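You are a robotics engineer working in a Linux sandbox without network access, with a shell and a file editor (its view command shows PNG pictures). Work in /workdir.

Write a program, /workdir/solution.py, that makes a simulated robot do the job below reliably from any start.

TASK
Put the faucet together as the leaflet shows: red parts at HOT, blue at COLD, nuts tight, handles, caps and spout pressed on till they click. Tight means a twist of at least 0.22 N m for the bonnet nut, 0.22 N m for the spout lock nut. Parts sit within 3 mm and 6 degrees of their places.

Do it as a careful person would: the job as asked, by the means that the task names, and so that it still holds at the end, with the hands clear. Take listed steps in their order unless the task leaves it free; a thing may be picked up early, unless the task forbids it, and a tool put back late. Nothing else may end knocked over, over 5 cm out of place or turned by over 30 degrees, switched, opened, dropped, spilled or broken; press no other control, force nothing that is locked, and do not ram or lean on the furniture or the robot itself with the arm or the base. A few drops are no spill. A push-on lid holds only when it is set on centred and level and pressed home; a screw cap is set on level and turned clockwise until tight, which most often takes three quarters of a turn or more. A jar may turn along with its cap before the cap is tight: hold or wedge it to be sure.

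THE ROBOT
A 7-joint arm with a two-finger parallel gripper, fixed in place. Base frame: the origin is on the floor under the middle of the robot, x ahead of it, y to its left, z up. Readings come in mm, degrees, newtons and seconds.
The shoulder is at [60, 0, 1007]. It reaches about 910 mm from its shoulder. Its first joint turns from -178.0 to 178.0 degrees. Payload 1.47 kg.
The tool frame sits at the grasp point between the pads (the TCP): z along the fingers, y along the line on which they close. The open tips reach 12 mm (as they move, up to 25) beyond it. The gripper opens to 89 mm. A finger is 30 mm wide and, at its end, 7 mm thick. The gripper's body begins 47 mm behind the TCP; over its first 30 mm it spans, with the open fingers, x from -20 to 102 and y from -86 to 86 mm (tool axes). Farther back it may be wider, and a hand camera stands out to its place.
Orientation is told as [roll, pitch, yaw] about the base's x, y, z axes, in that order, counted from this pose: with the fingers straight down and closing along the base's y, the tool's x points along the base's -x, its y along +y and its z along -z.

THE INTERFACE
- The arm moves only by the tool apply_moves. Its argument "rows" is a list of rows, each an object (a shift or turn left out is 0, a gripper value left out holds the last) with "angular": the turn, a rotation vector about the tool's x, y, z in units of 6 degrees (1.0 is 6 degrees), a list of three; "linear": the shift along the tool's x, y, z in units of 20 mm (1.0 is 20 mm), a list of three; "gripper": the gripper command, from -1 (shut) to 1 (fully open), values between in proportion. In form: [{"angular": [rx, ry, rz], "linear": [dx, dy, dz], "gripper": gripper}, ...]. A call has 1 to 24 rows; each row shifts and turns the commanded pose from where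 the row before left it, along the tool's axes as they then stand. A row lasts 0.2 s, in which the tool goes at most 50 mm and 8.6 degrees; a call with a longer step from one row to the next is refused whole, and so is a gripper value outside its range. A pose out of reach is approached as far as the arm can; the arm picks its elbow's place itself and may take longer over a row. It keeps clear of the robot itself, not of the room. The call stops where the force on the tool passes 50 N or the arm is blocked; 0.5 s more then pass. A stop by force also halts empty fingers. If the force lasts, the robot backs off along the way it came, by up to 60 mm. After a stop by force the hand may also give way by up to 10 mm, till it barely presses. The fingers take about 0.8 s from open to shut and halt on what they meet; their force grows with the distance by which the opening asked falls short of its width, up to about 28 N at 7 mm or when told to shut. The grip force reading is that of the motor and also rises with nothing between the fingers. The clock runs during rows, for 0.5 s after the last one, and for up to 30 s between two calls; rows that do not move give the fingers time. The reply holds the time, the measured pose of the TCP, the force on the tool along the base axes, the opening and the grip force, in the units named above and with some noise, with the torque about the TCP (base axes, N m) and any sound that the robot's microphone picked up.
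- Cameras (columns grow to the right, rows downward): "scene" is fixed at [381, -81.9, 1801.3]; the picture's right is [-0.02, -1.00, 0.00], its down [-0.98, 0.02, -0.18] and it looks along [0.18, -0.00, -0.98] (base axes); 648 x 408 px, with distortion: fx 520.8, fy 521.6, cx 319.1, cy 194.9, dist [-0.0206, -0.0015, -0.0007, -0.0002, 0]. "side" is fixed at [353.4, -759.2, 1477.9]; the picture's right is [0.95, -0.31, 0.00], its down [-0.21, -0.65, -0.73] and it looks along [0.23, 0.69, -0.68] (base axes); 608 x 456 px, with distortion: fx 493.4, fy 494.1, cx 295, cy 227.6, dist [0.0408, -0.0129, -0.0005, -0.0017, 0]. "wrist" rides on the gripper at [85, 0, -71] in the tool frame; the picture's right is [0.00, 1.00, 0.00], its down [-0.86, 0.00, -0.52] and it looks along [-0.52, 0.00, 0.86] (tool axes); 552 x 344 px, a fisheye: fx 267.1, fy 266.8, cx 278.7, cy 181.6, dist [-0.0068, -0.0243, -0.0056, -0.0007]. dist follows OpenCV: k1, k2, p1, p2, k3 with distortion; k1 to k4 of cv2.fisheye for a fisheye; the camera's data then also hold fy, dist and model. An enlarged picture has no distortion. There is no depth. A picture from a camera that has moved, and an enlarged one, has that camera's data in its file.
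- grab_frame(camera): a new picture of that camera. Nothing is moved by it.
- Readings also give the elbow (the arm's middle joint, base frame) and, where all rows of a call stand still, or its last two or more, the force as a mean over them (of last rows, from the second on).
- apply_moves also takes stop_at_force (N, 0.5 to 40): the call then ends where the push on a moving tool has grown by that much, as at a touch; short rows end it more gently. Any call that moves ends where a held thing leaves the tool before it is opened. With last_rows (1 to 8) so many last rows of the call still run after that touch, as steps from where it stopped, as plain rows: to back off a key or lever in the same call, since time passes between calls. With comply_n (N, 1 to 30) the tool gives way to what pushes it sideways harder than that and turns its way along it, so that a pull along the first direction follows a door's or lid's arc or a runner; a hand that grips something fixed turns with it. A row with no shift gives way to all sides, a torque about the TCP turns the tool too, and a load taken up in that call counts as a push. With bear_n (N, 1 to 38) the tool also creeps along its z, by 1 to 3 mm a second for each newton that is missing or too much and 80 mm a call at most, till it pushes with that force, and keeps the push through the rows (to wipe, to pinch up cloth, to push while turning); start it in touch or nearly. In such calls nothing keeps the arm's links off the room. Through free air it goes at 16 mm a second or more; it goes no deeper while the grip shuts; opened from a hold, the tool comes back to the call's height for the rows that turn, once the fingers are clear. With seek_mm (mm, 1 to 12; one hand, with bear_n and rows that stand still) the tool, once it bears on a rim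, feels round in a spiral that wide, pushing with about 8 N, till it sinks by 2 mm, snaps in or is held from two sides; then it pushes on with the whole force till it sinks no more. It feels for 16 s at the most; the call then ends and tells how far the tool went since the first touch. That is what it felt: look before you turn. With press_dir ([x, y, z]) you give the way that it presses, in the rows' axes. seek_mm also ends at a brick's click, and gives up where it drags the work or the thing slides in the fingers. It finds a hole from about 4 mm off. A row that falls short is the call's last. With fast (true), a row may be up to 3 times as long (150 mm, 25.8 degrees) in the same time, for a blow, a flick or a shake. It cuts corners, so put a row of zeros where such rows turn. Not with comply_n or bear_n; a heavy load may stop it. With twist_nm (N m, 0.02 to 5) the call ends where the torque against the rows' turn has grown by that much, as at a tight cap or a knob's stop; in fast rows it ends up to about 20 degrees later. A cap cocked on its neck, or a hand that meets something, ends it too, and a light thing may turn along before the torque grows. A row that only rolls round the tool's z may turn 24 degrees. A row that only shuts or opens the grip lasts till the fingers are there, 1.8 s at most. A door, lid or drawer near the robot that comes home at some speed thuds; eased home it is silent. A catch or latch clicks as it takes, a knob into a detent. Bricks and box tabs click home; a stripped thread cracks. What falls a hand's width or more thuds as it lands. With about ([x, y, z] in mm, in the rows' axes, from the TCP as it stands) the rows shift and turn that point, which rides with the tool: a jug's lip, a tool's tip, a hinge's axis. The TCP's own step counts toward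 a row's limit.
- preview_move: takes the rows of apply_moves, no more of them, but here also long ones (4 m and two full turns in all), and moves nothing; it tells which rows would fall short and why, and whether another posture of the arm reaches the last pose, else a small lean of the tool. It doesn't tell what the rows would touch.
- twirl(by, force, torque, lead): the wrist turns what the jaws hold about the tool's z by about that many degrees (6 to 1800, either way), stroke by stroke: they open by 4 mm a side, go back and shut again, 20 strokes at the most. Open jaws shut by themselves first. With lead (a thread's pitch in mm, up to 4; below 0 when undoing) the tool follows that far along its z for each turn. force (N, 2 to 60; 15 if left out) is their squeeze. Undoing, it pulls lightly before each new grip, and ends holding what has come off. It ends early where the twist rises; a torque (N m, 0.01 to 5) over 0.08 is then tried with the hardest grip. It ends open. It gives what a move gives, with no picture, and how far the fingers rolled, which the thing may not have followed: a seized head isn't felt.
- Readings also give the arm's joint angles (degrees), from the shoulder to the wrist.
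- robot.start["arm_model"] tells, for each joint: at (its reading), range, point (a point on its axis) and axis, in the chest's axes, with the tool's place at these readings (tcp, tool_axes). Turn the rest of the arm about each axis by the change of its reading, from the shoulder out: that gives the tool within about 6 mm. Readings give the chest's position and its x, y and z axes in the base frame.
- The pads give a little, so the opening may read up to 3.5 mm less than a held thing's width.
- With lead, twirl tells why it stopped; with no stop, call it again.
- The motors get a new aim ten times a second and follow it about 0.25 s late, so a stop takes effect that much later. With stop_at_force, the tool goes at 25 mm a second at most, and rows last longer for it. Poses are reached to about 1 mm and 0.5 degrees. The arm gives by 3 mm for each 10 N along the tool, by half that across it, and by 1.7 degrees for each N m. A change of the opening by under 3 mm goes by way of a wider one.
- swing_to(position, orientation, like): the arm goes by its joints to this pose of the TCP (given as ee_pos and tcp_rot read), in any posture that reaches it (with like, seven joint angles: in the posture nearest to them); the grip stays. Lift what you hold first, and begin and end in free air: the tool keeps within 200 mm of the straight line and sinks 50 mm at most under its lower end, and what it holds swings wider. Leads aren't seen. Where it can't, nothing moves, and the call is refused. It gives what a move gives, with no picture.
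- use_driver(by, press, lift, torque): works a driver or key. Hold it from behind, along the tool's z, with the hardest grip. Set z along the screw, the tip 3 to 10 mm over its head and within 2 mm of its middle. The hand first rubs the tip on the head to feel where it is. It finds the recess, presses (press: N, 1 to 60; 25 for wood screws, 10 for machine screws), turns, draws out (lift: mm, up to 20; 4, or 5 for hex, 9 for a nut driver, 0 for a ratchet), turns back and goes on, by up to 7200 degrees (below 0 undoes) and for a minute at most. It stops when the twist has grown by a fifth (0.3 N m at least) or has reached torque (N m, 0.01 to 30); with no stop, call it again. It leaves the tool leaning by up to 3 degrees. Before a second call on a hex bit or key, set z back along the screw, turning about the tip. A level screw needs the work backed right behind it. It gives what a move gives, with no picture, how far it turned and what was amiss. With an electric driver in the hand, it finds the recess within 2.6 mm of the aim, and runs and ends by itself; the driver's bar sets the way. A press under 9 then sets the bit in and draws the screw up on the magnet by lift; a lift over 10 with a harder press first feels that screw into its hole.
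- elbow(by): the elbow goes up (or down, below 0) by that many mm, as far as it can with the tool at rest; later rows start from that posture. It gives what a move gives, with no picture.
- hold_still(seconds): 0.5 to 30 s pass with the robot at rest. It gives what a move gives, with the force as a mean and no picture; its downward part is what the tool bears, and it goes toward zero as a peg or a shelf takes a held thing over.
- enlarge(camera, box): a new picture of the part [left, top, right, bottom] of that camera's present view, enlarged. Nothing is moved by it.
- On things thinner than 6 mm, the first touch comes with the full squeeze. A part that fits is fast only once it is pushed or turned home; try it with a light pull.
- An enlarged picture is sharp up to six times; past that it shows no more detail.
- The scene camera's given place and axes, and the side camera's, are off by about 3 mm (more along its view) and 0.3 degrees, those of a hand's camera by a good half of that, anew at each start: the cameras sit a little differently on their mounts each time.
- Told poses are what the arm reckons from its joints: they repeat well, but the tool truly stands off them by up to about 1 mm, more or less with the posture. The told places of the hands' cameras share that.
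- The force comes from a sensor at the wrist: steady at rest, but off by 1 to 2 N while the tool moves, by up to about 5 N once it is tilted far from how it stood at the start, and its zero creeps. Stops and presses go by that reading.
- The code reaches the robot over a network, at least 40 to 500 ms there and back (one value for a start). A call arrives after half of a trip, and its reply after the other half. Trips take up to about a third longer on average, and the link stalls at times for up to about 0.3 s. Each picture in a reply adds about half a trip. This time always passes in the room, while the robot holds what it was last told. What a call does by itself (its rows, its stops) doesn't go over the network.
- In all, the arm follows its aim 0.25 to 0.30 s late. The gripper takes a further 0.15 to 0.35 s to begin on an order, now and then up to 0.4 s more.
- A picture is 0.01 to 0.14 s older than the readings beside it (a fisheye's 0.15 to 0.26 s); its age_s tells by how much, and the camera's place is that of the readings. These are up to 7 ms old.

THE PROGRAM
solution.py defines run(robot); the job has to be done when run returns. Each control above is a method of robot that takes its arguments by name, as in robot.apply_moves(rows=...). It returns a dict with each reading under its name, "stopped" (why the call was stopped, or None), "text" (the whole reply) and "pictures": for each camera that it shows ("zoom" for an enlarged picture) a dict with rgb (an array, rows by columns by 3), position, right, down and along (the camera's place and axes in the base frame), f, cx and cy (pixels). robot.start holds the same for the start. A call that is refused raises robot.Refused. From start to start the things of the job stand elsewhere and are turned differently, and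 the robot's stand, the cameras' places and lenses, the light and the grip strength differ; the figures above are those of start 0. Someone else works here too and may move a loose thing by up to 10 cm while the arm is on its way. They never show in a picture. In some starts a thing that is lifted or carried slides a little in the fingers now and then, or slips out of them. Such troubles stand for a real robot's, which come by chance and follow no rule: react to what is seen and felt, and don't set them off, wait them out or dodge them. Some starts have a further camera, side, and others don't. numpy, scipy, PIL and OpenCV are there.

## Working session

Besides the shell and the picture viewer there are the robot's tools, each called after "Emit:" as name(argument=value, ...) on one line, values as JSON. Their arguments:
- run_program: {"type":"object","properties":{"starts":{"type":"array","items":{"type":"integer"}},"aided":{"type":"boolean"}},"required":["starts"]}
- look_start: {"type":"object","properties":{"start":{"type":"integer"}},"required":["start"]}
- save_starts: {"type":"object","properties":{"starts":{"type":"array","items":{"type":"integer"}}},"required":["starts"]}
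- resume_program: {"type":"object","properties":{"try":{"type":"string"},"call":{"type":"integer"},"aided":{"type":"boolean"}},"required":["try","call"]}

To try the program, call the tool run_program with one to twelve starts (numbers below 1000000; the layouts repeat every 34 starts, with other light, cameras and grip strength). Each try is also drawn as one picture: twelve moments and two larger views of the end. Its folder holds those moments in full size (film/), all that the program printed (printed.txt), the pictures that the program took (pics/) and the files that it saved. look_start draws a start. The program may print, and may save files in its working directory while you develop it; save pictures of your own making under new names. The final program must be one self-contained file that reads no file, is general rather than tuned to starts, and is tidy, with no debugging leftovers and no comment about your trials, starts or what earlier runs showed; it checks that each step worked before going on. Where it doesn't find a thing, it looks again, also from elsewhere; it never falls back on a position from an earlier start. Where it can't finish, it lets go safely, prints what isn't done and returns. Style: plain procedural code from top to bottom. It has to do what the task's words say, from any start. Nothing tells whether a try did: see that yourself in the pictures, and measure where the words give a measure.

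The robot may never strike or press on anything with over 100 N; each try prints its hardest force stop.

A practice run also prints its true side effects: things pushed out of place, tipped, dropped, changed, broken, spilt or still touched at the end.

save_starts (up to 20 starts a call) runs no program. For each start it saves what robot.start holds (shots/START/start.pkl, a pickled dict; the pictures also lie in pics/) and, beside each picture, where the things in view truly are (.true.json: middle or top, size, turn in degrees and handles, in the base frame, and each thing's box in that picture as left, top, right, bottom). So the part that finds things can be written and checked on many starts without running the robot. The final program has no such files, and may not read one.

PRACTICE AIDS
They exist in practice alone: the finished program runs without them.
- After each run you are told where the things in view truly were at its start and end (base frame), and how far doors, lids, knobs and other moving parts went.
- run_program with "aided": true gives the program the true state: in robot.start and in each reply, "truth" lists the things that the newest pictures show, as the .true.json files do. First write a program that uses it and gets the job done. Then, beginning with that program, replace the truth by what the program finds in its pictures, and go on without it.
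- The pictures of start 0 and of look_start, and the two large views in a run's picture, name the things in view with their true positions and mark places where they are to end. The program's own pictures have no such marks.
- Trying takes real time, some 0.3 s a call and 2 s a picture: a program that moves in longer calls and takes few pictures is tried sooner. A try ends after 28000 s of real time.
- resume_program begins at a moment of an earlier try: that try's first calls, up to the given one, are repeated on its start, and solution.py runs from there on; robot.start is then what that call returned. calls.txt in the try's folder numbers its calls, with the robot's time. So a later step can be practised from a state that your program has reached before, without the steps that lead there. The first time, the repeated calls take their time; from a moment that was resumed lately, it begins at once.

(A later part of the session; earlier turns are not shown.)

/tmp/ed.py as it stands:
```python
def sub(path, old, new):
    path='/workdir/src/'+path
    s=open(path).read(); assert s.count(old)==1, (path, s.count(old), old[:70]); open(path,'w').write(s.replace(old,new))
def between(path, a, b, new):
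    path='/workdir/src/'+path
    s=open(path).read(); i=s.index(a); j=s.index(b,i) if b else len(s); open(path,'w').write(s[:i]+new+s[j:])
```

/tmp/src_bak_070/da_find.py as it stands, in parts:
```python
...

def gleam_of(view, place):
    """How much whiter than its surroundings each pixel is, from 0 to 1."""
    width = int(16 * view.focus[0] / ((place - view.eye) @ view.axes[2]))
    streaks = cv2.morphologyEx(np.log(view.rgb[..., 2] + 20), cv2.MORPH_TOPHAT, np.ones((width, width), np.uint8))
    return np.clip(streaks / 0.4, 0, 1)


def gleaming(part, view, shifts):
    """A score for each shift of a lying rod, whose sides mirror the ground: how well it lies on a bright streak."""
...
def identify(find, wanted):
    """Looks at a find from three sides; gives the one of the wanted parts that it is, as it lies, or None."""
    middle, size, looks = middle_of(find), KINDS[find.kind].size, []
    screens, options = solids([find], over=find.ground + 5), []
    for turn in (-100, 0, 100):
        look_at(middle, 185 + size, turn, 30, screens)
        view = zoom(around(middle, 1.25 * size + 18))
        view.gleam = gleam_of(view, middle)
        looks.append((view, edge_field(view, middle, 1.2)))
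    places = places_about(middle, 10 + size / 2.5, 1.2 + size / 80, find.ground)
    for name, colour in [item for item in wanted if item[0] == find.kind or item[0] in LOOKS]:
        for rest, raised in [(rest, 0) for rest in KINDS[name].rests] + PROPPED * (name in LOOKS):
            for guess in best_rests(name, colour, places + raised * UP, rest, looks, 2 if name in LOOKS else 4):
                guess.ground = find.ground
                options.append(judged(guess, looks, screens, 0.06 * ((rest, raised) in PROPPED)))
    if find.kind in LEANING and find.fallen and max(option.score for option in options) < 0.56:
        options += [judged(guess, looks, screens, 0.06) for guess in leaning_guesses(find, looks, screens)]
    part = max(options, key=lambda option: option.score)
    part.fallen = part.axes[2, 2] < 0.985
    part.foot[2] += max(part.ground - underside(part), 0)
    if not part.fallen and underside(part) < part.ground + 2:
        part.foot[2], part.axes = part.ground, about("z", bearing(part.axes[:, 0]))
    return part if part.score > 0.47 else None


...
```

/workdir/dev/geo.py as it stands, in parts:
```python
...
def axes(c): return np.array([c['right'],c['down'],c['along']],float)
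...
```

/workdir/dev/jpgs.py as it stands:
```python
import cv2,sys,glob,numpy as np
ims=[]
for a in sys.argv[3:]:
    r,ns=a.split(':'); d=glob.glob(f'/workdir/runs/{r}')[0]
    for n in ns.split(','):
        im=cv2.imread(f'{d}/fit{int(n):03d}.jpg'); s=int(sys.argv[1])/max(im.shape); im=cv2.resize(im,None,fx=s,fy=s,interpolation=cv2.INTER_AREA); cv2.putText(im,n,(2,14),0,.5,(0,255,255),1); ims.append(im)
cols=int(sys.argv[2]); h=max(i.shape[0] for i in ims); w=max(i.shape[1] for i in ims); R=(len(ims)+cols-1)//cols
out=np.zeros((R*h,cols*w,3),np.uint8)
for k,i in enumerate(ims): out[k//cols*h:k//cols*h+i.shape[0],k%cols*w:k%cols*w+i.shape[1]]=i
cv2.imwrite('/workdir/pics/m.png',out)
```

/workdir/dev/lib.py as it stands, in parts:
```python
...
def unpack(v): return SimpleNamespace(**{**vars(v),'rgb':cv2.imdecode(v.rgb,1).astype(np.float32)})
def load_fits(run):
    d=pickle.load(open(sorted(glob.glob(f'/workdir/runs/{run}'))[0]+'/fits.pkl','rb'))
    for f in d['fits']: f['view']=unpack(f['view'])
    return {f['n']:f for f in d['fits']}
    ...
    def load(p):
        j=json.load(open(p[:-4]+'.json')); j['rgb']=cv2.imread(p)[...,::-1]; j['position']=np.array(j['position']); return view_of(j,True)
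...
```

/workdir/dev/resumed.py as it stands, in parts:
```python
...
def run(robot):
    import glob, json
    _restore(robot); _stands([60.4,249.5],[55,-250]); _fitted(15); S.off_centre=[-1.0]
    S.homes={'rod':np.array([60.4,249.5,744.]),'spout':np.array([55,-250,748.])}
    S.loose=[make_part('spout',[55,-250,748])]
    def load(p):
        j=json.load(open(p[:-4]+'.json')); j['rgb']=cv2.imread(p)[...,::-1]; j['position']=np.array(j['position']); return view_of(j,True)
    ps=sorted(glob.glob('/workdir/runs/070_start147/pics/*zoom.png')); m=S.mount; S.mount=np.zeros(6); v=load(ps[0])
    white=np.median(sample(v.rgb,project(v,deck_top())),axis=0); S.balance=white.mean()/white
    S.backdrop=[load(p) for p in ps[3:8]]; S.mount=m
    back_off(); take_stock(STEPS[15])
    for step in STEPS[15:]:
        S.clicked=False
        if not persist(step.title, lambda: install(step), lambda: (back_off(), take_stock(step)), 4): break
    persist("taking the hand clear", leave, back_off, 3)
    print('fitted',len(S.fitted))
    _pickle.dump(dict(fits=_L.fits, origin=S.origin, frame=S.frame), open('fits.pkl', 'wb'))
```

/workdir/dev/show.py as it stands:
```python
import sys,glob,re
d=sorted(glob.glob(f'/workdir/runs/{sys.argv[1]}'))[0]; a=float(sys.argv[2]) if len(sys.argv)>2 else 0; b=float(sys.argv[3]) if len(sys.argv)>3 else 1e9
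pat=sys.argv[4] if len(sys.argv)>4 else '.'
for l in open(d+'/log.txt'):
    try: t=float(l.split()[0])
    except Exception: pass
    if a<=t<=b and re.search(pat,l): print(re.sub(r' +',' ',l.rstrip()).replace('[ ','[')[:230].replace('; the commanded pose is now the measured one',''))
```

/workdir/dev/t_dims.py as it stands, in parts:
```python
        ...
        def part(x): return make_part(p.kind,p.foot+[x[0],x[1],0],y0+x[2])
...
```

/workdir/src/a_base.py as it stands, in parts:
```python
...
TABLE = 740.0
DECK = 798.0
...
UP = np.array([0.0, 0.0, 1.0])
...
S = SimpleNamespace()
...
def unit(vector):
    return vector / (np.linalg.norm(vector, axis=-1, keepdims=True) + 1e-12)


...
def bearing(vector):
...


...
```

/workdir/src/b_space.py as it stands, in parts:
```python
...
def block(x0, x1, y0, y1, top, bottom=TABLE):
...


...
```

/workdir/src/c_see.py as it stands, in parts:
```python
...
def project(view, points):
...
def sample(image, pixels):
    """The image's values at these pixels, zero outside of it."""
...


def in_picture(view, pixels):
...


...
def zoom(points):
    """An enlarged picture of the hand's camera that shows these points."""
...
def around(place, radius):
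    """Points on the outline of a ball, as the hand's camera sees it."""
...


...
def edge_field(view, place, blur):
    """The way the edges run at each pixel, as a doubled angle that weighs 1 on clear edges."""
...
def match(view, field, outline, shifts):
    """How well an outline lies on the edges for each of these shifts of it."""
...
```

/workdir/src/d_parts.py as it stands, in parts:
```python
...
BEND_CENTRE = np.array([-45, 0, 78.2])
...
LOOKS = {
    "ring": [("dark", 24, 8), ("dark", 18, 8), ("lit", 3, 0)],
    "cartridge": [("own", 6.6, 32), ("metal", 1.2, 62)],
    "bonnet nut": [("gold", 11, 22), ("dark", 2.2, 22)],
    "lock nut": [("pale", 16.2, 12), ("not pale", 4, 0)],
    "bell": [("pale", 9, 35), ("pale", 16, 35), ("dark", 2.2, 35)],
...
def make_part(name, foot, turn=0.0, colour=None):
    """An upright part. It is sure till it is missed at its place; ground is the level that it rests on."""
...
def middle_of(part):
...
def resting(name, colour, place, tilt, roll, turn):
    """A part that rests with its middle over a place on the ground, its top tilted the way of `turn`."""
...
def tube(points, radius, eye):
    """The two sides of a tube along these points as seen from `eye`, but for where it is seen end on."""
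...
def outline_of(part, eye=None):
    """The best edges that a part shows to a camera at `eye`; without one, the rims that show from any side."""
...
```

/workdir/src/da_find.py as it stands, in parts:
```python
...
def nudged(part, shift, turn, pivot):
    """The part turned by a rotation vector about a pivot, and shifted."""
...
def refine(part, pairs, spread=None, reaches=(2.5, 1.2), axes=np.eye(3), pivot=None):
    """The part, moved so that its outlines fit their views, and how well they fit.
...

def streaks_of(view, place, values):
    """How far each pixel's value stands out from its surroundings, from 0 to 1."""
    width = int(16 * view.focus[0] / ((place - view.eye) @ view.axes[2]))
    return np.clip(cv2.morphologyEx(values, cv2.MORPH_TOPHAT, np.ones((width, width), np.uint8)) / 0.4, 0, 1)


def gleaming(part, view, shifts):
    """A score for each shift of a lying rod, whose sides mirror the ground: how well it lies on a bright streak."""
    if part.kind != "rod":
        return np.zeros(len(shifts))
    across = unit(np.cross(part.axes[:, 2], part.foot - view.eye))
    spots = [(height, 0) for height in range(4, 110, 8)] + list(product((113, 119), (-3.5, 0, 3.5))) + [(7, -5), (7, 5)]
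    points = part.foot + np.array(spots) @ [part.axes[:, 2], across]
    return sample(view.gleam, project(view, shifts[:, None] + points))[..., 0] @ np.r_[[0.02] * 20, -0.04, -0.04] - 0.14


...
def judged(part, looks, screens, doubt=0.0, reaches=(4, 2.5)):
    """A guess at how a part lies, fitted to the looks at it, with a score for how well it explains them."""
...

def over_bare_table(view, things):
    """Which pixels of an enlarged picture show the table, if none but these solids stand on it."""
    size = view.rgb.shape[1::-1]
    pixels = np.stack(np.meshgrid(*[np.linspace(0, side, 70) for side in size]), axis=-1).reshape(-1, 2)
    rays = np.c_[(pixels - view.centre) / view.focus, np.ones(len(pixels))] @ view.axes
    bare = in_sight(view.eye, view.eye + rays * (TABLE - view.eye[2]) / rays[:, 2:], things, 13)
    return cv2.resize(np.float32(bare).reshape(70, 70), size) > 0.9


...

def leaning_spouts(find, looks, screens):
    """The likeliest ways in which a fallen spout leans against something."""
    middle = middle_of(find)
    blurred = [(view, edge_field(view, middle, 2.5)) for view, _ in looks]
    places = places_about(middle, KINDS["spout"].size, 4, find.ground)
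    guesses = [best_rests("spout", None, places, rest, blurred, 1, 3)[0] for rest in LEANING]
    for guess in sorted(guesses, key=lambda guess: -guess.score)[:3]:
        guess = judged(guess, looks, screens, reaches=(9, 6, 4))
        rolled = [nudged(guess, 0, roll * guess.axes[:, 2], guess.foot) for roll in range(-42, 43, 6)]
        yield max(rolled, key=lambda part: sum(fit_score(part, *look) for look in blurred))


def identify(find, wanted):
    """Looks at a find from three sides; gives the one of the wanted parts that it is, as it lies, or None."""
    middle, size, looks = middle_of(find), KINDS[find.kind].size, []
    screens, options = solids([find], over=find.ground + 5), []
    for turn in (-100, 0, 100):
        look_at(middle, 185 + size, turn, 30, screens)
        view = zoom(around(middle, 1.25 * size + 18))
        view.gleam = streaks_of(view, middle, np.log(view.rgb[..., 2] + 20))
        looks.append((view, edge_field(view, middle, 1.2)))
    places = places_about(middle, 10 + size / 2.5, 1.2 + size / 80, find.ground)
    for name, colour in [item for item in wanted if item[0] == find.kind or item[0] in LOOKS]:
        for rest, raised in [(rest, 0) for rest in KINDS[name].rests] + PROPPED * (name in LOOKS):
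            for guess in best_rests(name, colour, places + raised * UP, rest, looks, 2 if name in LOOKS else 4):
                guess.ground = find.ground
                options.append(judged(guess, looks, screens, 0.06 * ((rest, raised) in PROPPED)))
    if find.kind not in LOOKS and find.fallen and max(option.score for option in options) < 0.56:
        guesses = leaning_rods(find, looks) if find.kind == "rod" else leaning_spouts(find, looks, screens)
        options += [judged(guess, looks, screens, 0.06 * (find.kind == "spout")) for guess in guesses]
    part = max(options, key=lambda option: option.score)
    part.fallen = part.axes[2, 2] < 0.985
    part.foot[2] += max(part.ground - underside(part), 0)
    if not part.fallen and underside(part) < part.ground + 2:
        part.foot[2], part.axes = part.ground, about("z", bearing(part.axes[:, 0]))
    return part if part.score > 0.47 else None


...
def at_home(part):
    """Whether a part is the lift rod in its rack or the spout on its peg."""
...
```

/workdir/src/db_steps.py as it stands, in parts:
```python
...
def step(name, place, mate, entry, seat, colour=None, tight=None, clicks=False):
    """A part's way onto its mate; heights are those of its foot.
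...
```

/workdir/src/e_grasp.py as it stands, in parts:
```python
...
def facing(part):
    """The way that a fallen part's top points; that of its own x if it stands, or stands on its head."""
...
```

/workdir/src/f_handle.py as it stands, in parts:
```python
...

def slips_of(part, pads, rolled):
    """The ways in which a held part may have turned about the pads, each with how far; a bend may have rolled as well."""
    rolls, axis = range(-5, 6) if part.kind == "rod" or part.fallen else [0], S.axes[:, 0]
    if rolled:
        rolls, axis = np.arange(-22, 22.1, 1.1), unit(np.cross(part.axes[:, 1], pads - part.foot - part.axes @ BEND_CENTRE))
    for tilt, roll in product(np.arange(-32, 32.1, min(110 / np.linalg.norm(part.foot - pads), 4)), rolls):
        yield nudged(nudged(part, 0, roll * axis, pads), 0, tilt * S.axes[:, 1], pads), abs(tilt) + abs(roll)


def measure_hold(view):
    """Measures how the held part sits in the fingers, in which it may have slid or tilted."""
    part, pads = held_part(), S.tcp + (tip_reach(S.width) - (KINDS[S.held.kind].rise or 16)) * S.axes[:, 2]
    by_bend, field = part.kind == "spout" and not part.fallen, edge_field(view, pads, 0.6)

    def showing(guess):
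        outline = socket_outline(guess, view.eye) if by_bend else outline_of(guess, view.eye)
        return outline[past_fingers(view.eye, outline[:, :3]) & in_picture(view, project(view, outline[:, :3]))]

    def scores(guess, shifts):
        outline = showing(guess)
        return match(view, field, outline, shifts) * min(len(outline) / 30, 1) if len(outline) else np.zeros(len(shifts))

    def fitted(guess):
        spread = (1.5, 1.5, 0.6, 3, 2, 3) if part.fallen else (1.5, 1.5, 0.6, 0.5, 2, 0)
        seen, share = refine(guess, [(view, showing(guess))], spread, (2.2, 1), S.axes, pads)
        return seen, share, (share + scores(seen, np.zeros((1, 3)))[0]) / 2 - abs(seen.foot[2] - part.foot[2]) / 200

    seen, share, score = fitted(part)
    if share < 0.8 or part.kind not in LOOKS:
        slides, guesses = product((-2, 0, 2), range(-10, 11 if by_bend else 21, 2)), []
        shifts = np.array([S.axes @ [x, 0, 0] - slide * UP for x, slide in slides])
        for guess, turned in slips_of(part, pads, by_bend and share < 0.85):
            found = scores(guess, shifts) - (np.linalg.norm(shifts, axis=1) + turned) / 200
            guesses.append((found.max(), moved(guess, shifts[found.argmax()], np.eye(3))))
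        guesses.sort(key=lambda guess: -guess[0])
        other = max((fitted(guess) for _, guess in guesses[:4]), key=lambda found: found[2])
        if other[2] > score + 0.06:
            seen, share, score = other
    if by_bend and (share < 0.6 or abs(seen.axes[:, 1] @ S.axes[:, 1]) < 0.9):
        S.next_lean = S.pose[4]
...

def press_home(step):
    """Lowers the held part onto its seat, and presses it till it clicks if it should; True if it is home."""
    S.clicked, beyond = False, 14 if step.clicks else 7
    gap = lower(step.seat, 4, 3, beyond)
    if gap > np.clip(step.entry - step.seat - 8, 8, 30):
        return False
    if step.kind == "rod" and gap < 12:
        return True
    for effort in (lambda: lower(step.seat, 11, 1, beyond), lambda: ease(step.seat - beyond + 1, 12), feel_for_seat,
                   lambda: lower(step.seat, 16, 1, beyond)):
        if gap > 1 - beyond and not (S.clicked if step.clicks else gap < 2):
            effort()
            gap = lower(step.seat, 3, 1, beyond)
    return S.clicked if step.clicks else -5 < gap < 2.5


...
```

```bash
cd /workdir; T=$(grep -a "STEP rod" runs/075_start181/log.txt | head -1 | awk '{print $1}'); python3 dev/show.py 075_start181 $T 99999 | cut -c1-170 | head -24; echo; grep -a -B3 -A8 "no free way" runs/075_start179/log.txt | sed 's/  */ /g' | cut -c1-190
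```

```text
 1068 fit 76 seen_on_mate cap at [0.1 -102.1 866.7] d [0.1 -0.5 -0.3] rot [0. 0. 0.] share 1.00 n 40
 1068 == STEP rod in its hole real 809 calls 314
 1068 pick rod [60.6 249.6 744. ] pose [60.4 250.1 872.5 15. 0. ] side 0 slack 14
 1072 fit 77 look_closely rod at [60.4 249.7 744. ] d [-0.2 0.1 0. ] rot [0. 0. 0.] share 0.88 n 58
 1079 picked open 14.4 grip 20.9 held [-0.4 0.5 129. ] j [45.2, 29.5, 14.2, 93.7, -8.2, 57.6, 1.8]
 1092 fit 78 fitted rod at [40.5 14.7 813. ] d [1. 1.1 0.1] rot [-0.3 0.1 0. ] share 0.41 n 88
 1092 fit 79 fitted rod at [47.5 23.2 801.5] d [-0.4 -0.7 -0.1] rot [-0.1 -0.1 0. ] share 0.70 n 87
 1092 fit 80 fitted rod at [46.8 23.2 799.5] d [-1. -0.6 0. ] rot [-0.2 -0.7 -0. ] share 0.71 n 87
 1092 fit 81 fitted rod at [12.9 30.6 808.1] d [2. -0.1 0.4] rot [-0.3 0.8 -0. ] share 0.77 n 87
 1092 fit 82 fitted rod at [47.2 24.7 799.7] d [-0.9 -0.2 -0. ] rot [-0.3 -0.7 -0. ] share 0.69 n 87
 1092 fit 83 measure_mate hole at [38.1 -0.2 798. ] d [0.1 -0.2 0. ] rot [0. 0. 0.] share 1.00 n 36
 1096 settle miss [0. -0.1 2.9 0.3 0. ] pose [26.6 -7.7 936.2 -9.6 16.6]
 1101 lower 4 gap -6.2 F [-0.4 0.3 -0.3] xy [38.1 -0.1]
 1104 fit 84 seen_on_mate rod at [34.4 1. 752.3] d [-0.6 1. 0.3] rot [0.2 0.1 0. ] share 0.38 n 53
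 1107 fit 85 seen_on_mate rod at [38.9 -0.6 776. ] d [-0.1 -0.6 0. ] rot [-0.3 -0.2 0. ] share 0.26 n 66
 1112 fit 86 seen_on_mate rod at [38.4 0.1 760. ] d [-0.6 -0.9 0. ] rot [-0.3 0.4 0. ] share 0.13 n 62
 1116 fit 87 seen_on_mate rod at [38. -3.5 771.3] d [0. -1.5 1.3] rot [-1.3 0.2 0. ] share 0.50 n 64
 1116 !! install Trouble the rod is not seen in its place | pose [48.5 -3.2 989.5 -13.3 -12. ] open 88.8
 1132 finds [] missing [('rod', None)] real 863
 1132 finds [('rod', [61, 250, 805], 0, 0.6)] missing [('rod', None)] real 863
 1146 identify 88 rod mid [60.6 249.6 805. ] tilt 0 facing 0 under 744.0 score 0.60 -> None 15s
 1146 finds [('rod', [37, -5, 807], 5, 0.6), ('rod', [-21, 75, 804], 88, 0.5), ('rod', [-39, -94, 804], 88, 0.17)] missing [('rod', None)] real 879
 1168 identify 89 rod mid [37.3 -5. 806.6] tilt 5 facing -24 under 745.6 score 0.60 -> None 18s
 1190 identify 90 rod mid [-20.6 75.2 803.6] tilt 88 facing 0 under 798.0 score 0.50 -> None 23s

 235 lower 3 gap 3.1 F [-0. -0.1 0.6] xy [ -5.1 -103.6] 
 238 lower 16 gap 2.9 F [-1. 1.3 11.5] xy [ -5.7 -103. ] 
 239 lower 3 gap 3.0 F [0.6 0.4 1. ] xy [ -5.6 -103.1] 
 242 !! install Trouble no free way for the hand | pose [ -1.2 -100.1 895.4 -161.5 -7.7] open 8.1
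 256 set down blue cartridge mid [-144.9 -110.3 774.2] tilt 0 facing -133 under 743.2 score 0.80 pose [-144.1 -107.6 869.5 -148.8 -8.1] j [21.6, 28.4, -8.8, 96.4, 14.3, 52.5, 109.2]
 274 finds [('cartridge', [-141, -108, 771], 0, 0.83), ('cartridge', [-141, -108, 771], 0, 0.81)] missing [('cartridge', 'blue')] real 222
 288 identify 44 blue cartridge mid [-140.7 -107.8 771. ] tilt 0 facing 0 under 740.0 score 0.83 -> blue cartridge mid [-140.8 -107.9 771. ] tilt 0 facing 28 under 740.0 score 0.83 13s
 288 finds [] missing [] real 235
 288 finds [] missing [] real 235
 288 survey [('rod', [61, 250, 744], 0.6), ('spout', [54, -250, 748], 0.6), ('collar', [-94, -52, 740], 0.98), ('lock nut', [-129, 41, 740], 0.97), ('bell', [-189, -173, 740], 0.96), ('cap',
 288 == STEP blue cartridge at COLD real 235 calls 144
 288 pick cartridge [-140.8 -107.9 740. ] pose [-137.6 -108.4 804.1 -31.8 -12. ] side 0 slack 14
```

```bash
cd /workdir; python3 dev/jpgs.py 500 3 075_start181:78,80,81,84,87,89
```

```text
(no output)
```

View /workdir/pics/m.png

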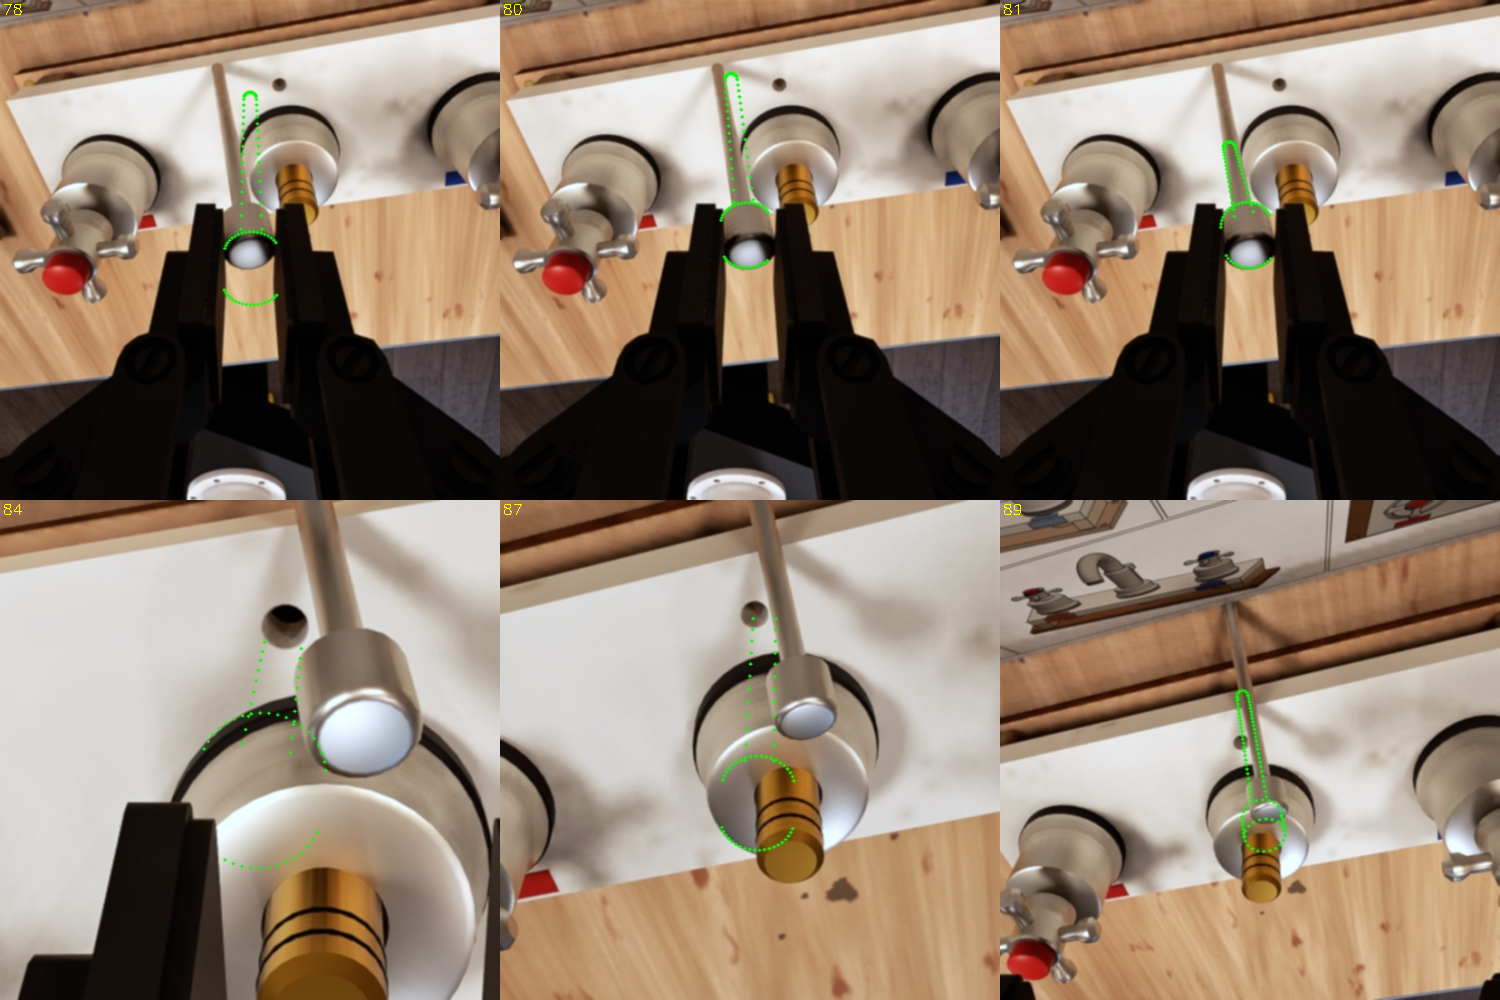

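```bash
cd /workdir; cp -r src /tmp/src_bak_075; cat dev/t_bend.py; grep -n "def match" -A12 src/c_see.py; grep -n "def edge_field" -A16 src/c_see.py; grep -n "def outline_of" -A22 src/d_parts.py; for r in runs/0{69,70,75}_start*; do grep -a -m1 "fitted rod" $r/log.txt | awk -v r=$r '{printf "%s:%s(%s) ", substr(r,6), $3, $(NF-2)}'; done
```

```text
exec(open('/workdir/dev/lib.py').read())
import time
S.loose,S.fitted,S.stands=[],[],[]; S.off_centre=[0.]; S.skew=np.eye(3); note=lambda r:None; S.reply=None
ims=[]; _ref=refine
for arg in sys.argv[1:]:
  run,ns=arg.split(':'); F=load_fits(run)
  for k,n in enumerate(map(int,ns.split(','))):
    f=F[n]; S.tcp,S.axes,S.opening,S.width=f['tcp'],f['axes'],f['opening'],21
    if k==0: S.held=moved(f['part'],-S.axes.T@S.tcp,S.axes.T); first=S.held
    sh=[]
    def refine(*a,**k):
        r=_ref(*a,**k); sh.append(round(float(r[1]),2)); return r
    t=time.time(); measure_hold(f['view']); p=held_part(); v=f['view']
    print(run,n,'foot',p.foot,'rot',Rotation.from_matrix(S.held.axes@first.axes.T).as_rotvec(degrees=True),sh,'%.1fs'%(time.time()-t),flush=True)
    ol=socket_outline(p,v.eye); c=project(v,p.foot+50*p.axes[:,2]); r=v.rgb.shape[1]*0.33
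    ims.append(draw(v,[ol],np.r_[c-r,c+r],scale=130/r,label=str(n)))
sheet(ims,6)
171:def match(view, field, outline, shifts):
172-    """How well an outline lies on the edges for each of these shifts of it."""
173-    pixels = project(view, outline[:, :3])
174-    x, y = unit(project(view, outline[:, :3] + 0.1 * outline[:, 3:]) - pixels).T
175-    found = sample(field, project(view, shifts.reshape(-1, 1, 3) + outline[:, :3]))
176-    return (found * np.c_[x * x - y * y, 2 * x * y]).sum(axis=2).mean(axis=1).reshape(shifts.shape[:-1])
177-
178-
179-# ---------------------------------------------------------------- the deck
180-
181-def shades(colours):
182-    """How red, blue and white colours are."""
183-    red, green, blue = np.moveaxis(colours, -1, 0)
161:def edge_field(view, place, blur):
162-    """The way the edges run at each pixel, as a doubled angle that weighs 1 on clear edges."""
163-    scale = view.focus[0] / ((place - view.eye) @ view.axes[2])
164-    colours = cv2.GaussianBlur(np.sqrt(view.rgb * 255 + 200), (0, 0), max(0.5 * blur * scale, 0.3))
165-    dy, dx = (slope * scale * blur for slope in np.gradient(colours, axis=(0, 1)))
166-    strength = (dx * dx + dy * dy).sum(axis=2) + 30
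167-    field = np.dstack([(dy * dy - dx * dx).sum(axis=2), -2 * (dx * dy).sum(axis=2)]) / strength[..., None]
168-    return cv2.GaussianBlur(field.astype(np.float32), (0, 0), max(0.5 * blur * scale, 0.3))
169-
170-
171-def match(view, field, outline, shifts):
172-    """How well an outline lies on the edges for each of these shifts of it."""
173-    pixels = project(view, outline[:, :3])
174-    x, y = unit(project(view, outline[:, :3] + 0.1 * outline[:, 3:]) - pixels).T
175-    found = sample(field, project(view, shifts.reshape(-1, 1, 3) + outline[:, :3]))
176-    return (found * np.c_[x * x - y * y, 2 * x * y]).sum(axis=2).mean(axis=1).reshape(shifts.shape[:-1])
177-
180:def outline_of(part, eye=None):
181-    """The best edges that a part shows to a camera at `eye`; without one, the rims that show from any side."""
182-    if part.fallen:
183-        return full_outline(part, eye)
184-    rims, walls = MATES.get(part.kind) or (KINDS[part.kind].rims, KINDS[part.kind].walls)
185-    if eye is None:
186-        lines = [circle([0, 0, height], radius, count=24) for radius, height, arc in rims if arc <= 0]
187-        return placed(np.vstack(lines), part.foot, part.axes)
188-    eye, lines = (eye - part.foot) @ part.axes, []
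189-    for radius, height, arc in rims:
190-        middle, half = bearing(eye) + 180 * (arc < 0), 80 if arc else 180
191-        lines.append(circle([0, 0, height], radius, middle - half, middle + half, 20 if arc else 36))
192-    lines += [tube(np.linspace([0, 0, low], [0, 0, top], 8), radius, eye) for radius, low, top in walls]
193-    if part.kind in KINDS:
194-        lines += [tube(limb[:, :3], limb[:, 3], eye) for limb in KINDS[part.kind].limbs]
195-    return placed(np.vstack(lines), part.foot, part.axes)
196-
197-
069_start136:95(0.94) 069_start137:92(0.98) 069_start138:73(0.95) 069_start139:73(0.95) 069_start140:76(0.92) 069_start141:80(0.97) 069_start142:88(0.98) 069_start143:87(0.98) 069_start152:80(0.89) 069_start153:110(0.93) 069_start154:74(0.97) 069_start155:82(0.97) 070_start144:100(0.95) 070_start145:67(0.97) 070_start148:78(0.98) 070_start149:72(0.95) 070_start150:86(0.93) 070_start151:73(0.98) 070_start170:82(0.93) 070_start171:76(0.99) 070_start86:70(0.95) 070_start87:76(0.95) 075_start172:68(0.92) 075_start173:80(0.96) 075_start174:72(0.98) 075_start175:86(0.95) 075_start176:100(0.98) 075_start177:68(0.97) 075_start178:68(0.99) 075_start179:110(0.95) 075_start180:64(0.95) 075_start181:78(0.41) 075_start182:72(0.95) 075_start183:73(0.94) 
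```

```bash
cd /workdir; for r in runs/0[4-7][0-9]_start*; do [ -f $r/fits.pkl ] && grep -a "fitted rod" $r/log.txt | awk -v r=$r '{if($1!=t && $(NF-2)<0.85) printf "%s:%s(%s) ", substr(r,6), $3, $(NF-2); t=$1}'; done; cat > /tmp/e7.py <<'E'
exec(open('/tmp/ed.py').read())
between('f_handle.py','def slips_of(part, pads, rolled):','def measure_hold(view):','''def slips_of(part, pads, rolled):
    """The ways in which a held part may have turned about the pads, each with how far; a long one may have rolled."""
    rolls, axis = range(-5, 6) if part.kind == "rod" or part.fallen else [0], S.axes[:, 0]
    if rolled and part.kind == "rod":
        rolls = np.arange(-14, 14.1, 0.8)
    elif rolled and part.kind == "spout" and not part.fallen:
        rolls, axis = np.arange(-22, 22.1, 1.1), unit(np.cross(part.axes[:, 1], pads - part.foot - part.axes @ BEND_CENTRE))
    for tilt, roll in product(np.arange(-32, 32.1, min(110 / np.linalg.norm(part.foot - pads), 4)), rolls):
        yield nudged(nudged(part, 0, roll * axis, pads), 0, tilt * S.axes[:, 1], pads), abs(tilt) + abs(roll)


def runs_on(part, view, field, shifts):
    """For each shift of a rod, how much the picture shows it going on beyond its tip."""
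    if part.kind != "rod":
        return 0
    beyond = tube(part.foot - np.outer(np.linspace(8, 40, 8), part.axes[:, 2]), 3, view.eye)
    return np.maximum(match(view, field, beyond, shifts), 0) if len(beyond) else 1


''')
sub('f_handle.py','''        return match(view, field, outline, shifts) * min(len(outline) / 30, 1) if len(outline) else np.zeros(len(shifts))
''','''        if not len(outline):
            return np.zeros(len(shifts))
        return match(view, field, outline, shifts) * min(len(outline) / 30, 1) - runs_on(guess, view, field, shifts) / 2
''')
sub('f_handle.py','slips_of(part, pads, by_bend and share < 0.85)','slips_of(part, pads, share < 0.85)')
E
python3 /tmp/e7.py; sed 's/f\[.opening.\],21/f["opening"],15/; s/ol=socket_outline(p,v.eye); c=project(v,p.foot+50\*p.axes\[:,2\])/ol=outline_of(p,v.eye); c=project(v,p.foot+70*p.axes[:,2])/; s/label=str(n)/label=run[-3:]+":"+str(n)/' dev/t_bend.py > dev/t_rodhold.py; python3 dev/t_rodhold.py 075_start181:78 075_start172:68 069_start152:80
```

```text
057_start103:99(0.57) 057_start103:104(0.53) 057_start103:109(0.80) 058_start103:13(0.67) 065_start118:11(0.75) 074_start147:7(0.64) 075_start181:78(0.41) 075_start181 78 foot [ 54.    28.65 802.43] rot [ 7.13  5.2  -0.36] [0.4, 0.92, 0.85, 0.92, 0.83] 3.7s
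075_start172 68 foot [ 37.85  15.41 812.88] rot [ 0.07 -0.53 -0.  ] [0.92, 0.77, 0.91, 0.79, 0.84] 1.3s
069_start152 80 foot [ 39.79  16.3  811.28] rot [ 0.31  0.4  -0.  ] [0.9, 0.9, 0.89, 0.74, 0.9] 1.2s
```

```bash
cd /workdir; python3 dev/t_rodhold.py 075_start181:78 057_start103:99 057_start103:104 058_start103:13 065_start118:11 074_start147:7
```

```text
075_start181 78 foot [ 54.    28.65 802.43] rot [ 7.13  5.2  -0.36] [0.4, 0.92, 0.85, 0.92, 0.83] 4.1s
057_start103 99 foot [ 11.25  38.71 804.7 ] rot [ 14.69 -14.89   1.68] [0.57, 0.55, 0.51, 0.63, 0.71] 4.3s
057_start103 104 foot [ 22.3   17.9  823.33] rot [-0.24 -9.44  0.75] [0.56, 0.78, 0.76, 0.8, 0.77] 4.0s
058_start103 13 foot [ -1.12  62.17 809.23] rot [ 15.06 -13.83   3.09] [0.67, 0.67, 0.62, 0.56, 0.61] 3.8s
065_start118 11 foot [ 39.3    0.54 811.7 ] rot [-0.79 -0.67  1.25] [0.78, 0.7, 0.66, 0.67, 0.73] 4.7s
074_start147 7 foot [ 19.66  27.21 811.67] rot [-11.4   -2.91  -0.62] [0.64, 0.67, 0.52, 0.7, 0.6] 3.8s
```

View /workdir/pics/m.png

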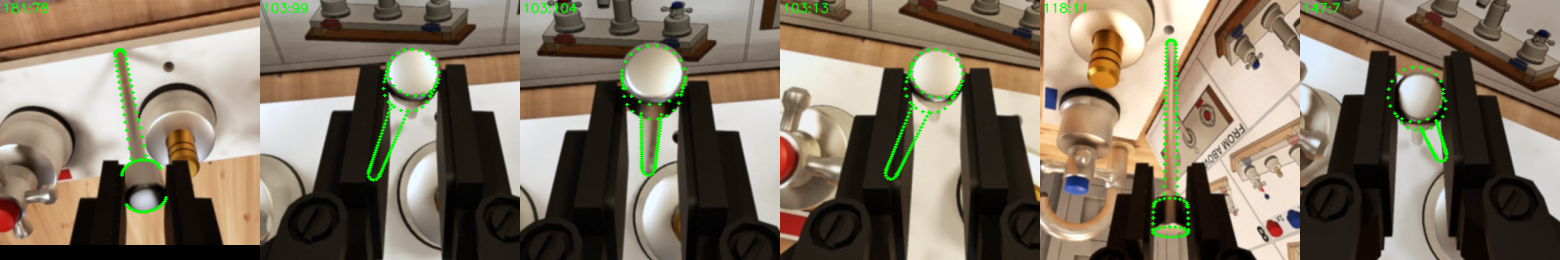

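```bash
cd /workdir; cat > /tmp/e8.py <<'E'
exec(open('/tmp/ed.py').read())
sub('f_handle.py','''    elif rolled and part.kind == "spout" and not part.fallen:''','''    if rolled and part.kind == "spout":''')
sub('f_handle.py','slips_of(part, pads, share < 0.85)','slips_of(part, pads, share < 0.85 and not part.fallen)')
sub('f_handle.py','''    """For each shift of a rod, how much the picture shows it going on beyond its tip."""
    if part.kind != "rod":''','''    """For each shift of a rod held from above, how much the picture shows it going on beyond its tip."""
    if part.kind != "rod" or part.fallen:''')
sub('f_handle.py','''def press_home(step):''','''def hole_is_empty(step):
    """Whether the rod's hole is seen all round, with nothing in it."""
    hole = make_part(step.mate, [*step.place, DECK])
    view = zoom(around(hole.foot, 16))
    return refine(hole, [(view, outline_of(hole, view.eye))], (1, 1, 0, 0, 0, 0), (1.5, 0.6))[1] > 0.85


def press_home(step):''')
sub('f_handle.py','''    if step.kind == "rod" and gap < 12:
        return True
''','''    if step.kind == "rod" and gap < 12:
        return not (step.mate and hole_is_empty(step))
''')
E
python3 /tmp/e8.py; python3 dev/t_rodhold.py 075_start181:78 057_start103:99 074_start147:7; grep -n " 10[89][0-9]\.\| 110[0-4]\." runs/075_start181/calls.txt | tr '\n' ';'
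cat > /tmp/tlean.py <<'E'
exec(open('/workdir/dev/lib.py').read())
import time
S.loose,S.fitted,S.stands=[],[],[]
def desc(p): return p and f"{middle_of(p).round()} t{np.degrees(np.arccos(np.clip(p.axes[2,2],-1,1))):.0f} f{facing(p):.0f} s{p.score:.2f}"
def leaning_rods(find, looks):
    rng, middle = np.random.default_rng(0), middle_of(find)
    rims = np.vstack([np.linspace([x + a * dx, y + b * dy, top], [x + c * dx, y + d * dy, top], 150)
                      for x, y, dx, dy, _, _, top, _ in solids([find]) if dx > 0
                      for a, b, c, d in ((-1, -1, -1, 1), (-1, 1, 1, 1), (1, 1, 1, -1), (1, -1, -1, -1))])
    rims = rims[(np.linalg.norm((rims - middle)[:, :2], axis=1) < 90)&(rims[:,2]>760)]
    logs = [(view, np.log(view.rgb + 20)) for view, _ in looks]

    def standing_out(ends):
        ways = unit(ends[:, 1] - ends[:, 0])
        points, shown = ends[:, :1] + ways[:, None] * np.arange(3, 108, 6.0)[:, None], []
        for view, colours in logs:
            aside = 4.5 * unit(np.cross(ways, ends[:, 0] - view.eye))[:, None]
            on, left, right = (sample(colours, project(view, points + k * aside)) for k in (0, -1, 1))
            shown.append(np.clip(((on - left) * (on - right)).sum(axis=2) / 0.1, 0, 1).mean(axis=1))
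        return np.mean(shown, axis=0) * (np.linalg.norm(ends[:, 1] - ends[:, 0], axis=1) < 122)

    tops = rng.choice(rims, 30000)
    ends = np.stack([np.c_[tops[:, :2] + rng.uniform(-110, 110, (30000, 2)), np.full(30000, TABLE + 3)], tops + 3 * UP], axis=1)
    for spread in (4, 2, 1):
        ends = np.repeat(ends[np.argsort(-standing_out(ends))[:300]], 40, axis=0)
        ends += rng.normal(0, spread, ends.shape) * [1, 1, 0]
    sc=standing_out(ends); o=np.argsort(-sc)[:200:50]; print(sc[o])
    for foot, top in ends[o]:
        way = unit(top - foot)
        for sign in (1, -1):
            yield resting("rod", None, np.r_[(foot + 61 * way)[:2], TABLE], np.degrees(np.arccos(sign * way[2])), 0, bearing(sign * way))
S0=solids
for run,ns in (('070_start147',(87,90,111)),('075_start181',None)):
    F=load_fits(run)
    for n in ns or [n for n in F if F[n]["who"]=="identify" and abs(middle_of(F[n]["part"])[1])<60 and F[n]['part'].kind=='rod'][:4]:
        f=F[n]; vs=[unpack(v) for v in f['views']]; m=middle_of(f['part']); t=time.time()
        for v in vs: v.gleam=streaks_of(v,m,np.log(v.rgb[...,2]+20))
        looks=[(v,edge_field(v,m,1.2)) for v in vs]
        solids=lambda *a,**k:np.vstack([f['screens'],S0([])[:3]])
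        g=list(leaning_rods(f['part'],looks)); t=time.time()-t
        print(run,n,m.round(),desc(g[0]),'->',desc(max((judged(x,looks,f['screens']) for x in g),key=lambda p:p.score)),'%.0fs'%t,flush=True)
d=pickle.load(open('/workdir/runs/075_start181/fits.pkl','rb')); print(d['frame'].T@(np.array([566,315,797])-d['origin']))
E
python3 /tmp/tlean.py
```

```text
075_start181 78 foot [ 54.    28.65 802.43] rot [ 7.13  5.2  -0.36] [0.4, 0.92, 0.85, 0.92, 0.83] 4.0s
057_start103 99 foot [ 40.13  16.72 804.94] rot [ 1.09 -0.05 -0.25] [0.57, 0.9, 0.83, 0.87, 0.87] 1.1s
074_start147 7 foot [ 22.74  42.06 802.48] rot [-0.7   0.52  0.36] [0.64, 0.78, 0.83, 0.81, 0.72] 1.0s
411:411 1082.1 s apply_moves;412:412 1087.9 s apply_moves;413:413 1091.9 s apply_moves;414:414 1092.0 s enlarge;415:415 1094.9 s apply_moves;416:416 1096.2 s apply_moves;417:417 1100.8 s apply_moves;418:418 1102.0 s apply_moves;419:419 1103.6 s apply_moves;420:420 1103.7 s enlarge;421:421 1103.9 s preview_move;[0.82 0.79 0.78 0.78]
070_start147 87 [-33.  69. 804.] [-47. 107. 777.] t56 f-90 s0.60 -> [-45. 107. 780.] t125 f89 s0.45 1s
[0.85 0.83 0.82 0.82]
070_start147 90 [-32.  99. 804.] [-44. 114. 776.] t56 f-90 s0.60 -> [-67.  49. 781.] t54 f28 s0.62 1s
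[0.85 0.82 0.82 0.81]
070_start147 111 [-95.  46. 746.] [-62.  53. 782.] t49 f27 s0.60 -> [-73.  46. 776.] t54 f28 s0.74 1s
[0.74 0.7  0.69 0.69]
075_start181 89 [ 37.  -5. 807.] [ 86.   5. 772.] t61 f-112 s0.60 -> [ 58. -62. 778.] t119 f-90 s0.37 1s
[0.88 0.85 0.84 0.84]
075_start181 93 [ 80. -30. 746.] [ 59.  27. 773.] t61 f-87 s0.60 -> [ 57.  26. 772.] t60 f-85 s0.51 1s
[0.76 0.71 0.69 0.69]
075_start181 98 [ 37.  -5. 807.] [ 85.   1. 776.] t57 f-110 s0.60 -> [ 87.  12. 779.] t119 f66 s-0.66 1s
[0.89 0.85 0.85 0.84]
075_start181 132 [ 80. -35. 746.] [ 60.  26. 771.] t63 f-86 s0.60 -> [ 57.  25. 775.] t120 f95 s0.43 1s
[ 59.19  -7.67 797.  ]
```

```bash
cd /workdir; python3 - <<'E'
s=open('/tmp/tlean.py').read()
a=s.index('def leaning_rods'); b=s.index('S0=solids')
s=s[:a]+'''def leaning_rods(find, looks):
    chance, logs = np.random.default_rng(0), [(view, np.log(view.rgb + 20)) for view, _ in looks]
    x, y, half_x, half_y, _, _, top, _ = chance.choice([box for box in solids([find]) if box[2] and 760<box[6] != 786], 60000).T
    side, along = np.radians(90 * chance.integers(4, size=60000)), chance.uniform(-1, 1, 60000)
    touch = np.c_[x + half_x * (np.cos(side) + along * np.sin(side)), y + half_y * (np.sin(side) + along * np.cos(side)), top + 3]
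    rods = np.c_[touch, side + chance.uniform(-1, 1, 60000), chance.uniform(0.15, 1.4, 60000)]
    rods = rods[np.linalg.norm((touch - middle_of(find))[:, :2], axis=1) < 90]

    def lines(rods):
        turn, tilt = rods[:, 3:].T
        ways = np.c_[-np.cos(turn) * np.sin(tilt), -np.sin(turn) * np.sin(tilt), np.cos(tilt)]
        lengths = (rods[:, 2] - TABLE - 3) / ways[:, 2]
        return rods[:, None, :3] + ways[:, None] * (np.arange(1, 110, 6.0) - lengths[:, None])[..., None], ways, lengths

    def standing_out(rods):
        (points, ways, lengths), shown = lines(rods), []
        for view, colours in logs:
            aside = 4.5 * unit(np.cross(ways, points[:, 0] - view.eye))[:, None]
            on, left, right = (sample(colours, project(view, points + k * aside)) for k in (0, -1, 1))
            shown.append(np.clip(((on - left) * (on - right)).sum(axis=2) / 0.1, 0, 1).mean(axis=1))
        return np.mean(shown, axis=0) * (lengths < 122) * ((points[:,0,0]<88)|(abs(points[:,0,1])>217))

    for spread in (3, 1.5, 0.7):
        rods = np.repeat(rods[np.argsort(-standing_out(rods[:30000]))[:200]], 40, axis=0)
        rods += chance.normal(0, spread, rods.shape) * [0.6, 0.6, 0, 0.015, 0.01]
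    sc=standing_out(rods); o=np.argsort(-sc)[:200:50]; print(sc[o])
    for points, way, _ in zip(*lines(rods[o])):
        for sign in (1, -1):
            yield resting("rod", None, np.r_[points[10, :2], TABLE], np.degrees(np.arccos(sign * way[2])), 0, bearing(sign * way))
'''+s[b:]
open('/tmp/tlean.py','w').write(s)
E
python3 /tmp/tlean.py
```

```text
[0.74 0.71 0.7  0.7 ]
070_start147 87 [-33.  69. 804.] [-68.  48. 779.] t53 f33 s0.60 -> [-69.  49. 780.] t54 f28 s0.59 1s
[0.81 0.78 0.77 0.77]
070_start147 90 [-32.  99. 804.] [-68.  49. 779.] t53 f29 s0.60 -> [-73.  46. 776.] t54 f28 s0.72 1s
[0.86 0.81 0.8  0.79]
070_start147 111 [-95.  46. 746.] [-69.  48. 778.] t54 f33 s0.60 -> [-72.  47. 777.] t54 f28 s0.66 1s
[0.73 0.7  0.7  0.69]
075_start181 89 [ 37.  -5. 807.] [ 56.  -8. 798.] t20 f-165 s0.60 -> [ 58.  -8. 795.] t23 f-171 s0.76 1s
[0.81 0.77 0.76 0.76]
075_start181 93 [ 80. -30. 746.] [ 57.  -8. 798.] t20 f-166 s0.60 -> [ 58.  -8. 795.] t23 f-171 s0.73 1s
[0.77 0.75 0.74 0.74]
075_start181 98 [ 37.  -5. 807.] [ 56.  -7. 799.] t19 f-169 s0.60 -> [ 58.  -7. 795.] t23 f-171 s0.78 1s
[0.81 0.79 0.78 0.77]
075_start181 132 [ 80. -35. 746.] [ 58.  -8. 797.] t23 f-160 s0.60 -> [ 58.  -8. 795.] t23 f-171 s0.72 1s
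[ 59.19  -7.67 797.  ]
```

```bash
cd /workdir; cat > /tmp/e9.py <<'E'
exec(open('/tmp/ed.py').read())
between('da_find.py','def over_bare_table(view, things):','def leaning_spouts(','''def shafts_of(props):
    """Points along rods that lean from the table over edges, and the ways that they point.

    A prop is the place on the edge, the bearing from there to the rod's lower end, and the rod's tilt, in radians.
    """
    turn, tilt = props[:, 3:].T
    ways = np.c_[-np.cos(turn) * np.sin(tilt), -np.sin(turn) * np.sin(tilt), np.cos(tilt)]
    along = np.arange(1, 122, 6.0) - (props[:, 2:3] - TABLE - 3) / ways[:, 2:]
    return props[:, None, :3] + ways[:, None] * along[..., None], ways


def standing_out(props, looks):
    """For each way to prop a rod, how much the looks show something there that is unlike what is on both its sides."""
    (points, ways), shown = shafts_of(props), []
    for view, _ in looks:
        colours, aside = np.log(view.rgb + 20), 4.5 * unit(np.cross(ways, points[:, 0] - view.eye))[:, None]
        on, left, right = (sample(colours, project(view, points[:, :18] + side * aside)) for side in (0, -1, 1))
        shown.append(np.clip(10 * ((on - left) * (on - right)).sum(axis=2), 0, 1).mean(axis=1))
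    x, y, _ = points[:, 0].T
    return np.mean(shown, axis=0) * (points[:, -1, 2] > props[:, 2]) * ((x < 88) | (np.abs(y) > 217))


def leaning_rods(find, looks):
    """The likeliest ways in which a fallen rod leans against the deck or the rack."""
    chance, count = np.random.default_rng(0), 60000
    boxes = chance.choice([block(-42, 54, -142, 142, DECK), *S.stands[:2]], count)
    side, along = np.radians(90 * chance.integers(4, size=count)), chance.uniform(-1, 1, (count, 1))
    spots = boxes[:, :2] + boxes[:, 2:4] * (np.c_[np.cos(side), np.sin(side)] + along * np.c_[np.sin(side), np.cos(side)])
    props = np.c_[spots, boxes[:, 6] + 3, side + chance.uniform(-1, 1, count), chance.uniform(0.15, 1.4, count)]
    props = props[np.argsort(np.linalg.norm(spots - middle_of(find)[:2], axis=1))[:count // 8]]
    for spread in (3, 1.5, 0.7):
        props = np.repeat(props[np.argsort(-standing_out(props, looks))[:200]], 40, axis=0)
        props += chance.normal(0, spread, props.shape) * [0.6, 0.6, 0, 0.015, 0.01]
    for points, way in zip(*shafts_of(props[np.argsort(-standing_out(props, looks))[:200:50]])):
        for top in (way, -way):
            yield resting("rod", None, np.r_[points[10, :2], TABLE], np.degrees(np.arccos(top[2])), 0, bearing(top))


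''')
between('da_find.py','def streaks_of(view, place, values):','def gleaming(','''def gleam_of(view, place):
    """How much whiter than its surroundings each pixel is, from 0 to 1."""
    width = int(16 * view.focus[0] / ((place - view.eye) @ view.axes[2]))
    streaks = cv2.morphologyEx(np.log(view.rgb[..., 2] + 20), cv2.MORPH_TOPHAT, np.ones((width, width), np.uint8))
    return np.clip(streaks / 0.4, 0, 1)


''')
sub('da_find.py','view.gleam = streaks_of(view, middle, np.log(view.rgb[..., 2] + 20))','view.gleam = gleam_of(view, middle)')
sub('da_find.py','''    if find.kind not in LOOKS and find.fallen and max(option.score for option in options) < 0.56:''','''    if find.kind not in LOOKS and not at_home(find) and max(option.score for option in options) < 0.56:''')
sub('da_find.py','''0.06 * (find.kind == "spout")) for guess''','''0.06) for guess''')
E
python3 /tmp/e9.py; cat > /tmp/tlean2.py <<'E'
exec(open('/workdir/dev/lib.py').read())
import time
x,y=60,250
S.loose,S.fitted,S.stands=[],[],[block(x - 130, x + 19, y - 22.5, y + 22.5, 763), block(x - 17, x + 18, y - 17, y + 17, 791)]; S.homes={'rod':np.array([60,250,744.])}
def desc(p): return p and f"{middle_of(p).round()} t{np.degrees(np.arccos(np.clip(p.axes[2,2],-1,1))):.0f} f{facing(p):.0f} s{p.score:.2f}"
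for run,ns in (('070_start147',(87,89,90,91,92,94,96,111)),('075_start181',(89,90,93,98))):
    F=load_fits(run)
    for n in ns:
        f=F[n]; vs=[unpack(v) for v in f['views']]; it=iter(vs); t=time.time()
        look_at=lambda *a,**k:None; zoom=lambda *a:next(it); around=lambda *a:None; solids=lambda *a,**k:f['screens']
        print(run,n,middle_of(f['part']).round(),desc(identify(f['part'],f['wanted'])),'%.0fs'%(time.time()-t),flush=True)
E
cat > /tmp/thole.py <<'E'
exec(open('/workdir/dev/lib.py').read())
out=[]
for d in sorted(glob.glob('/workdir/runs/07[05]_start*')):
    F=pickle.load(open(d+'/fits.pkl','rb'))['fits']
    f=next((f for f in F if f['who']=='seen_on_mate' and f['part'].kind=='rod'),None)
    v=unpack(f['view']); hole=make_part('hole',[38,0,DECK])
    out.append((d[-3:],round(float(f['share']),2),round(float(refine(hole,[(v,outline_of(hole,v.eye))],(1,1,0,0,0,0),(1.5,0.6))[1]),2),bool(in_picture(v,project(v,hole.foot)))))
print(out)
E
python3 /tmp/thole.py & python3 /tmp/tlean2.py; wait
```

```text
070_start147 87 [-33.  69. 804.] [-68.  49. 780.] t54 f28 s0.53 7s
070_start147 89 [ -37. -110.  804.] None 7s
070_start147 90 [-32.  99. 804.] [-65.  51. 783.] t54 f28 s0.58 7s
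070_start147 91 [ 49. -93. 804.] None 7s
070_start147 92 [ 52.  36. 804.] None 7s
070_start147 94 [ 32. 168. 746.] None 7s
070_start147 96 [ 79. 173. 746.] None 7s
070_start147 111 [-95.  46. 746.] [-70.  48. 779.] t54 f28 s0.53 7s
075_start181 89 [ 37.  -5. 807.] [ 58.  -8. 797.] t23 f-171 s0.70 7s
075_start181 90 [-21.  75. 804.] None 7s
075_start181 93 [ 80. -30. 746.] [ 58.  -8. 797.] t23 f-171 s0.67 7s
075_start181 98 [ 37.  -5. 807.] [ 58.  -7. 797.] t23 f-171 s0.71 7sTraceback (most recent call last):
  File "/tmp/thole.py", line 6, in <module>
    v=unpack(f['view']); hole=make_part('hole',[38,0,DECK])
             ~^^^^^^^^
TypeError: 'NoneType' object is not subscriptable
```

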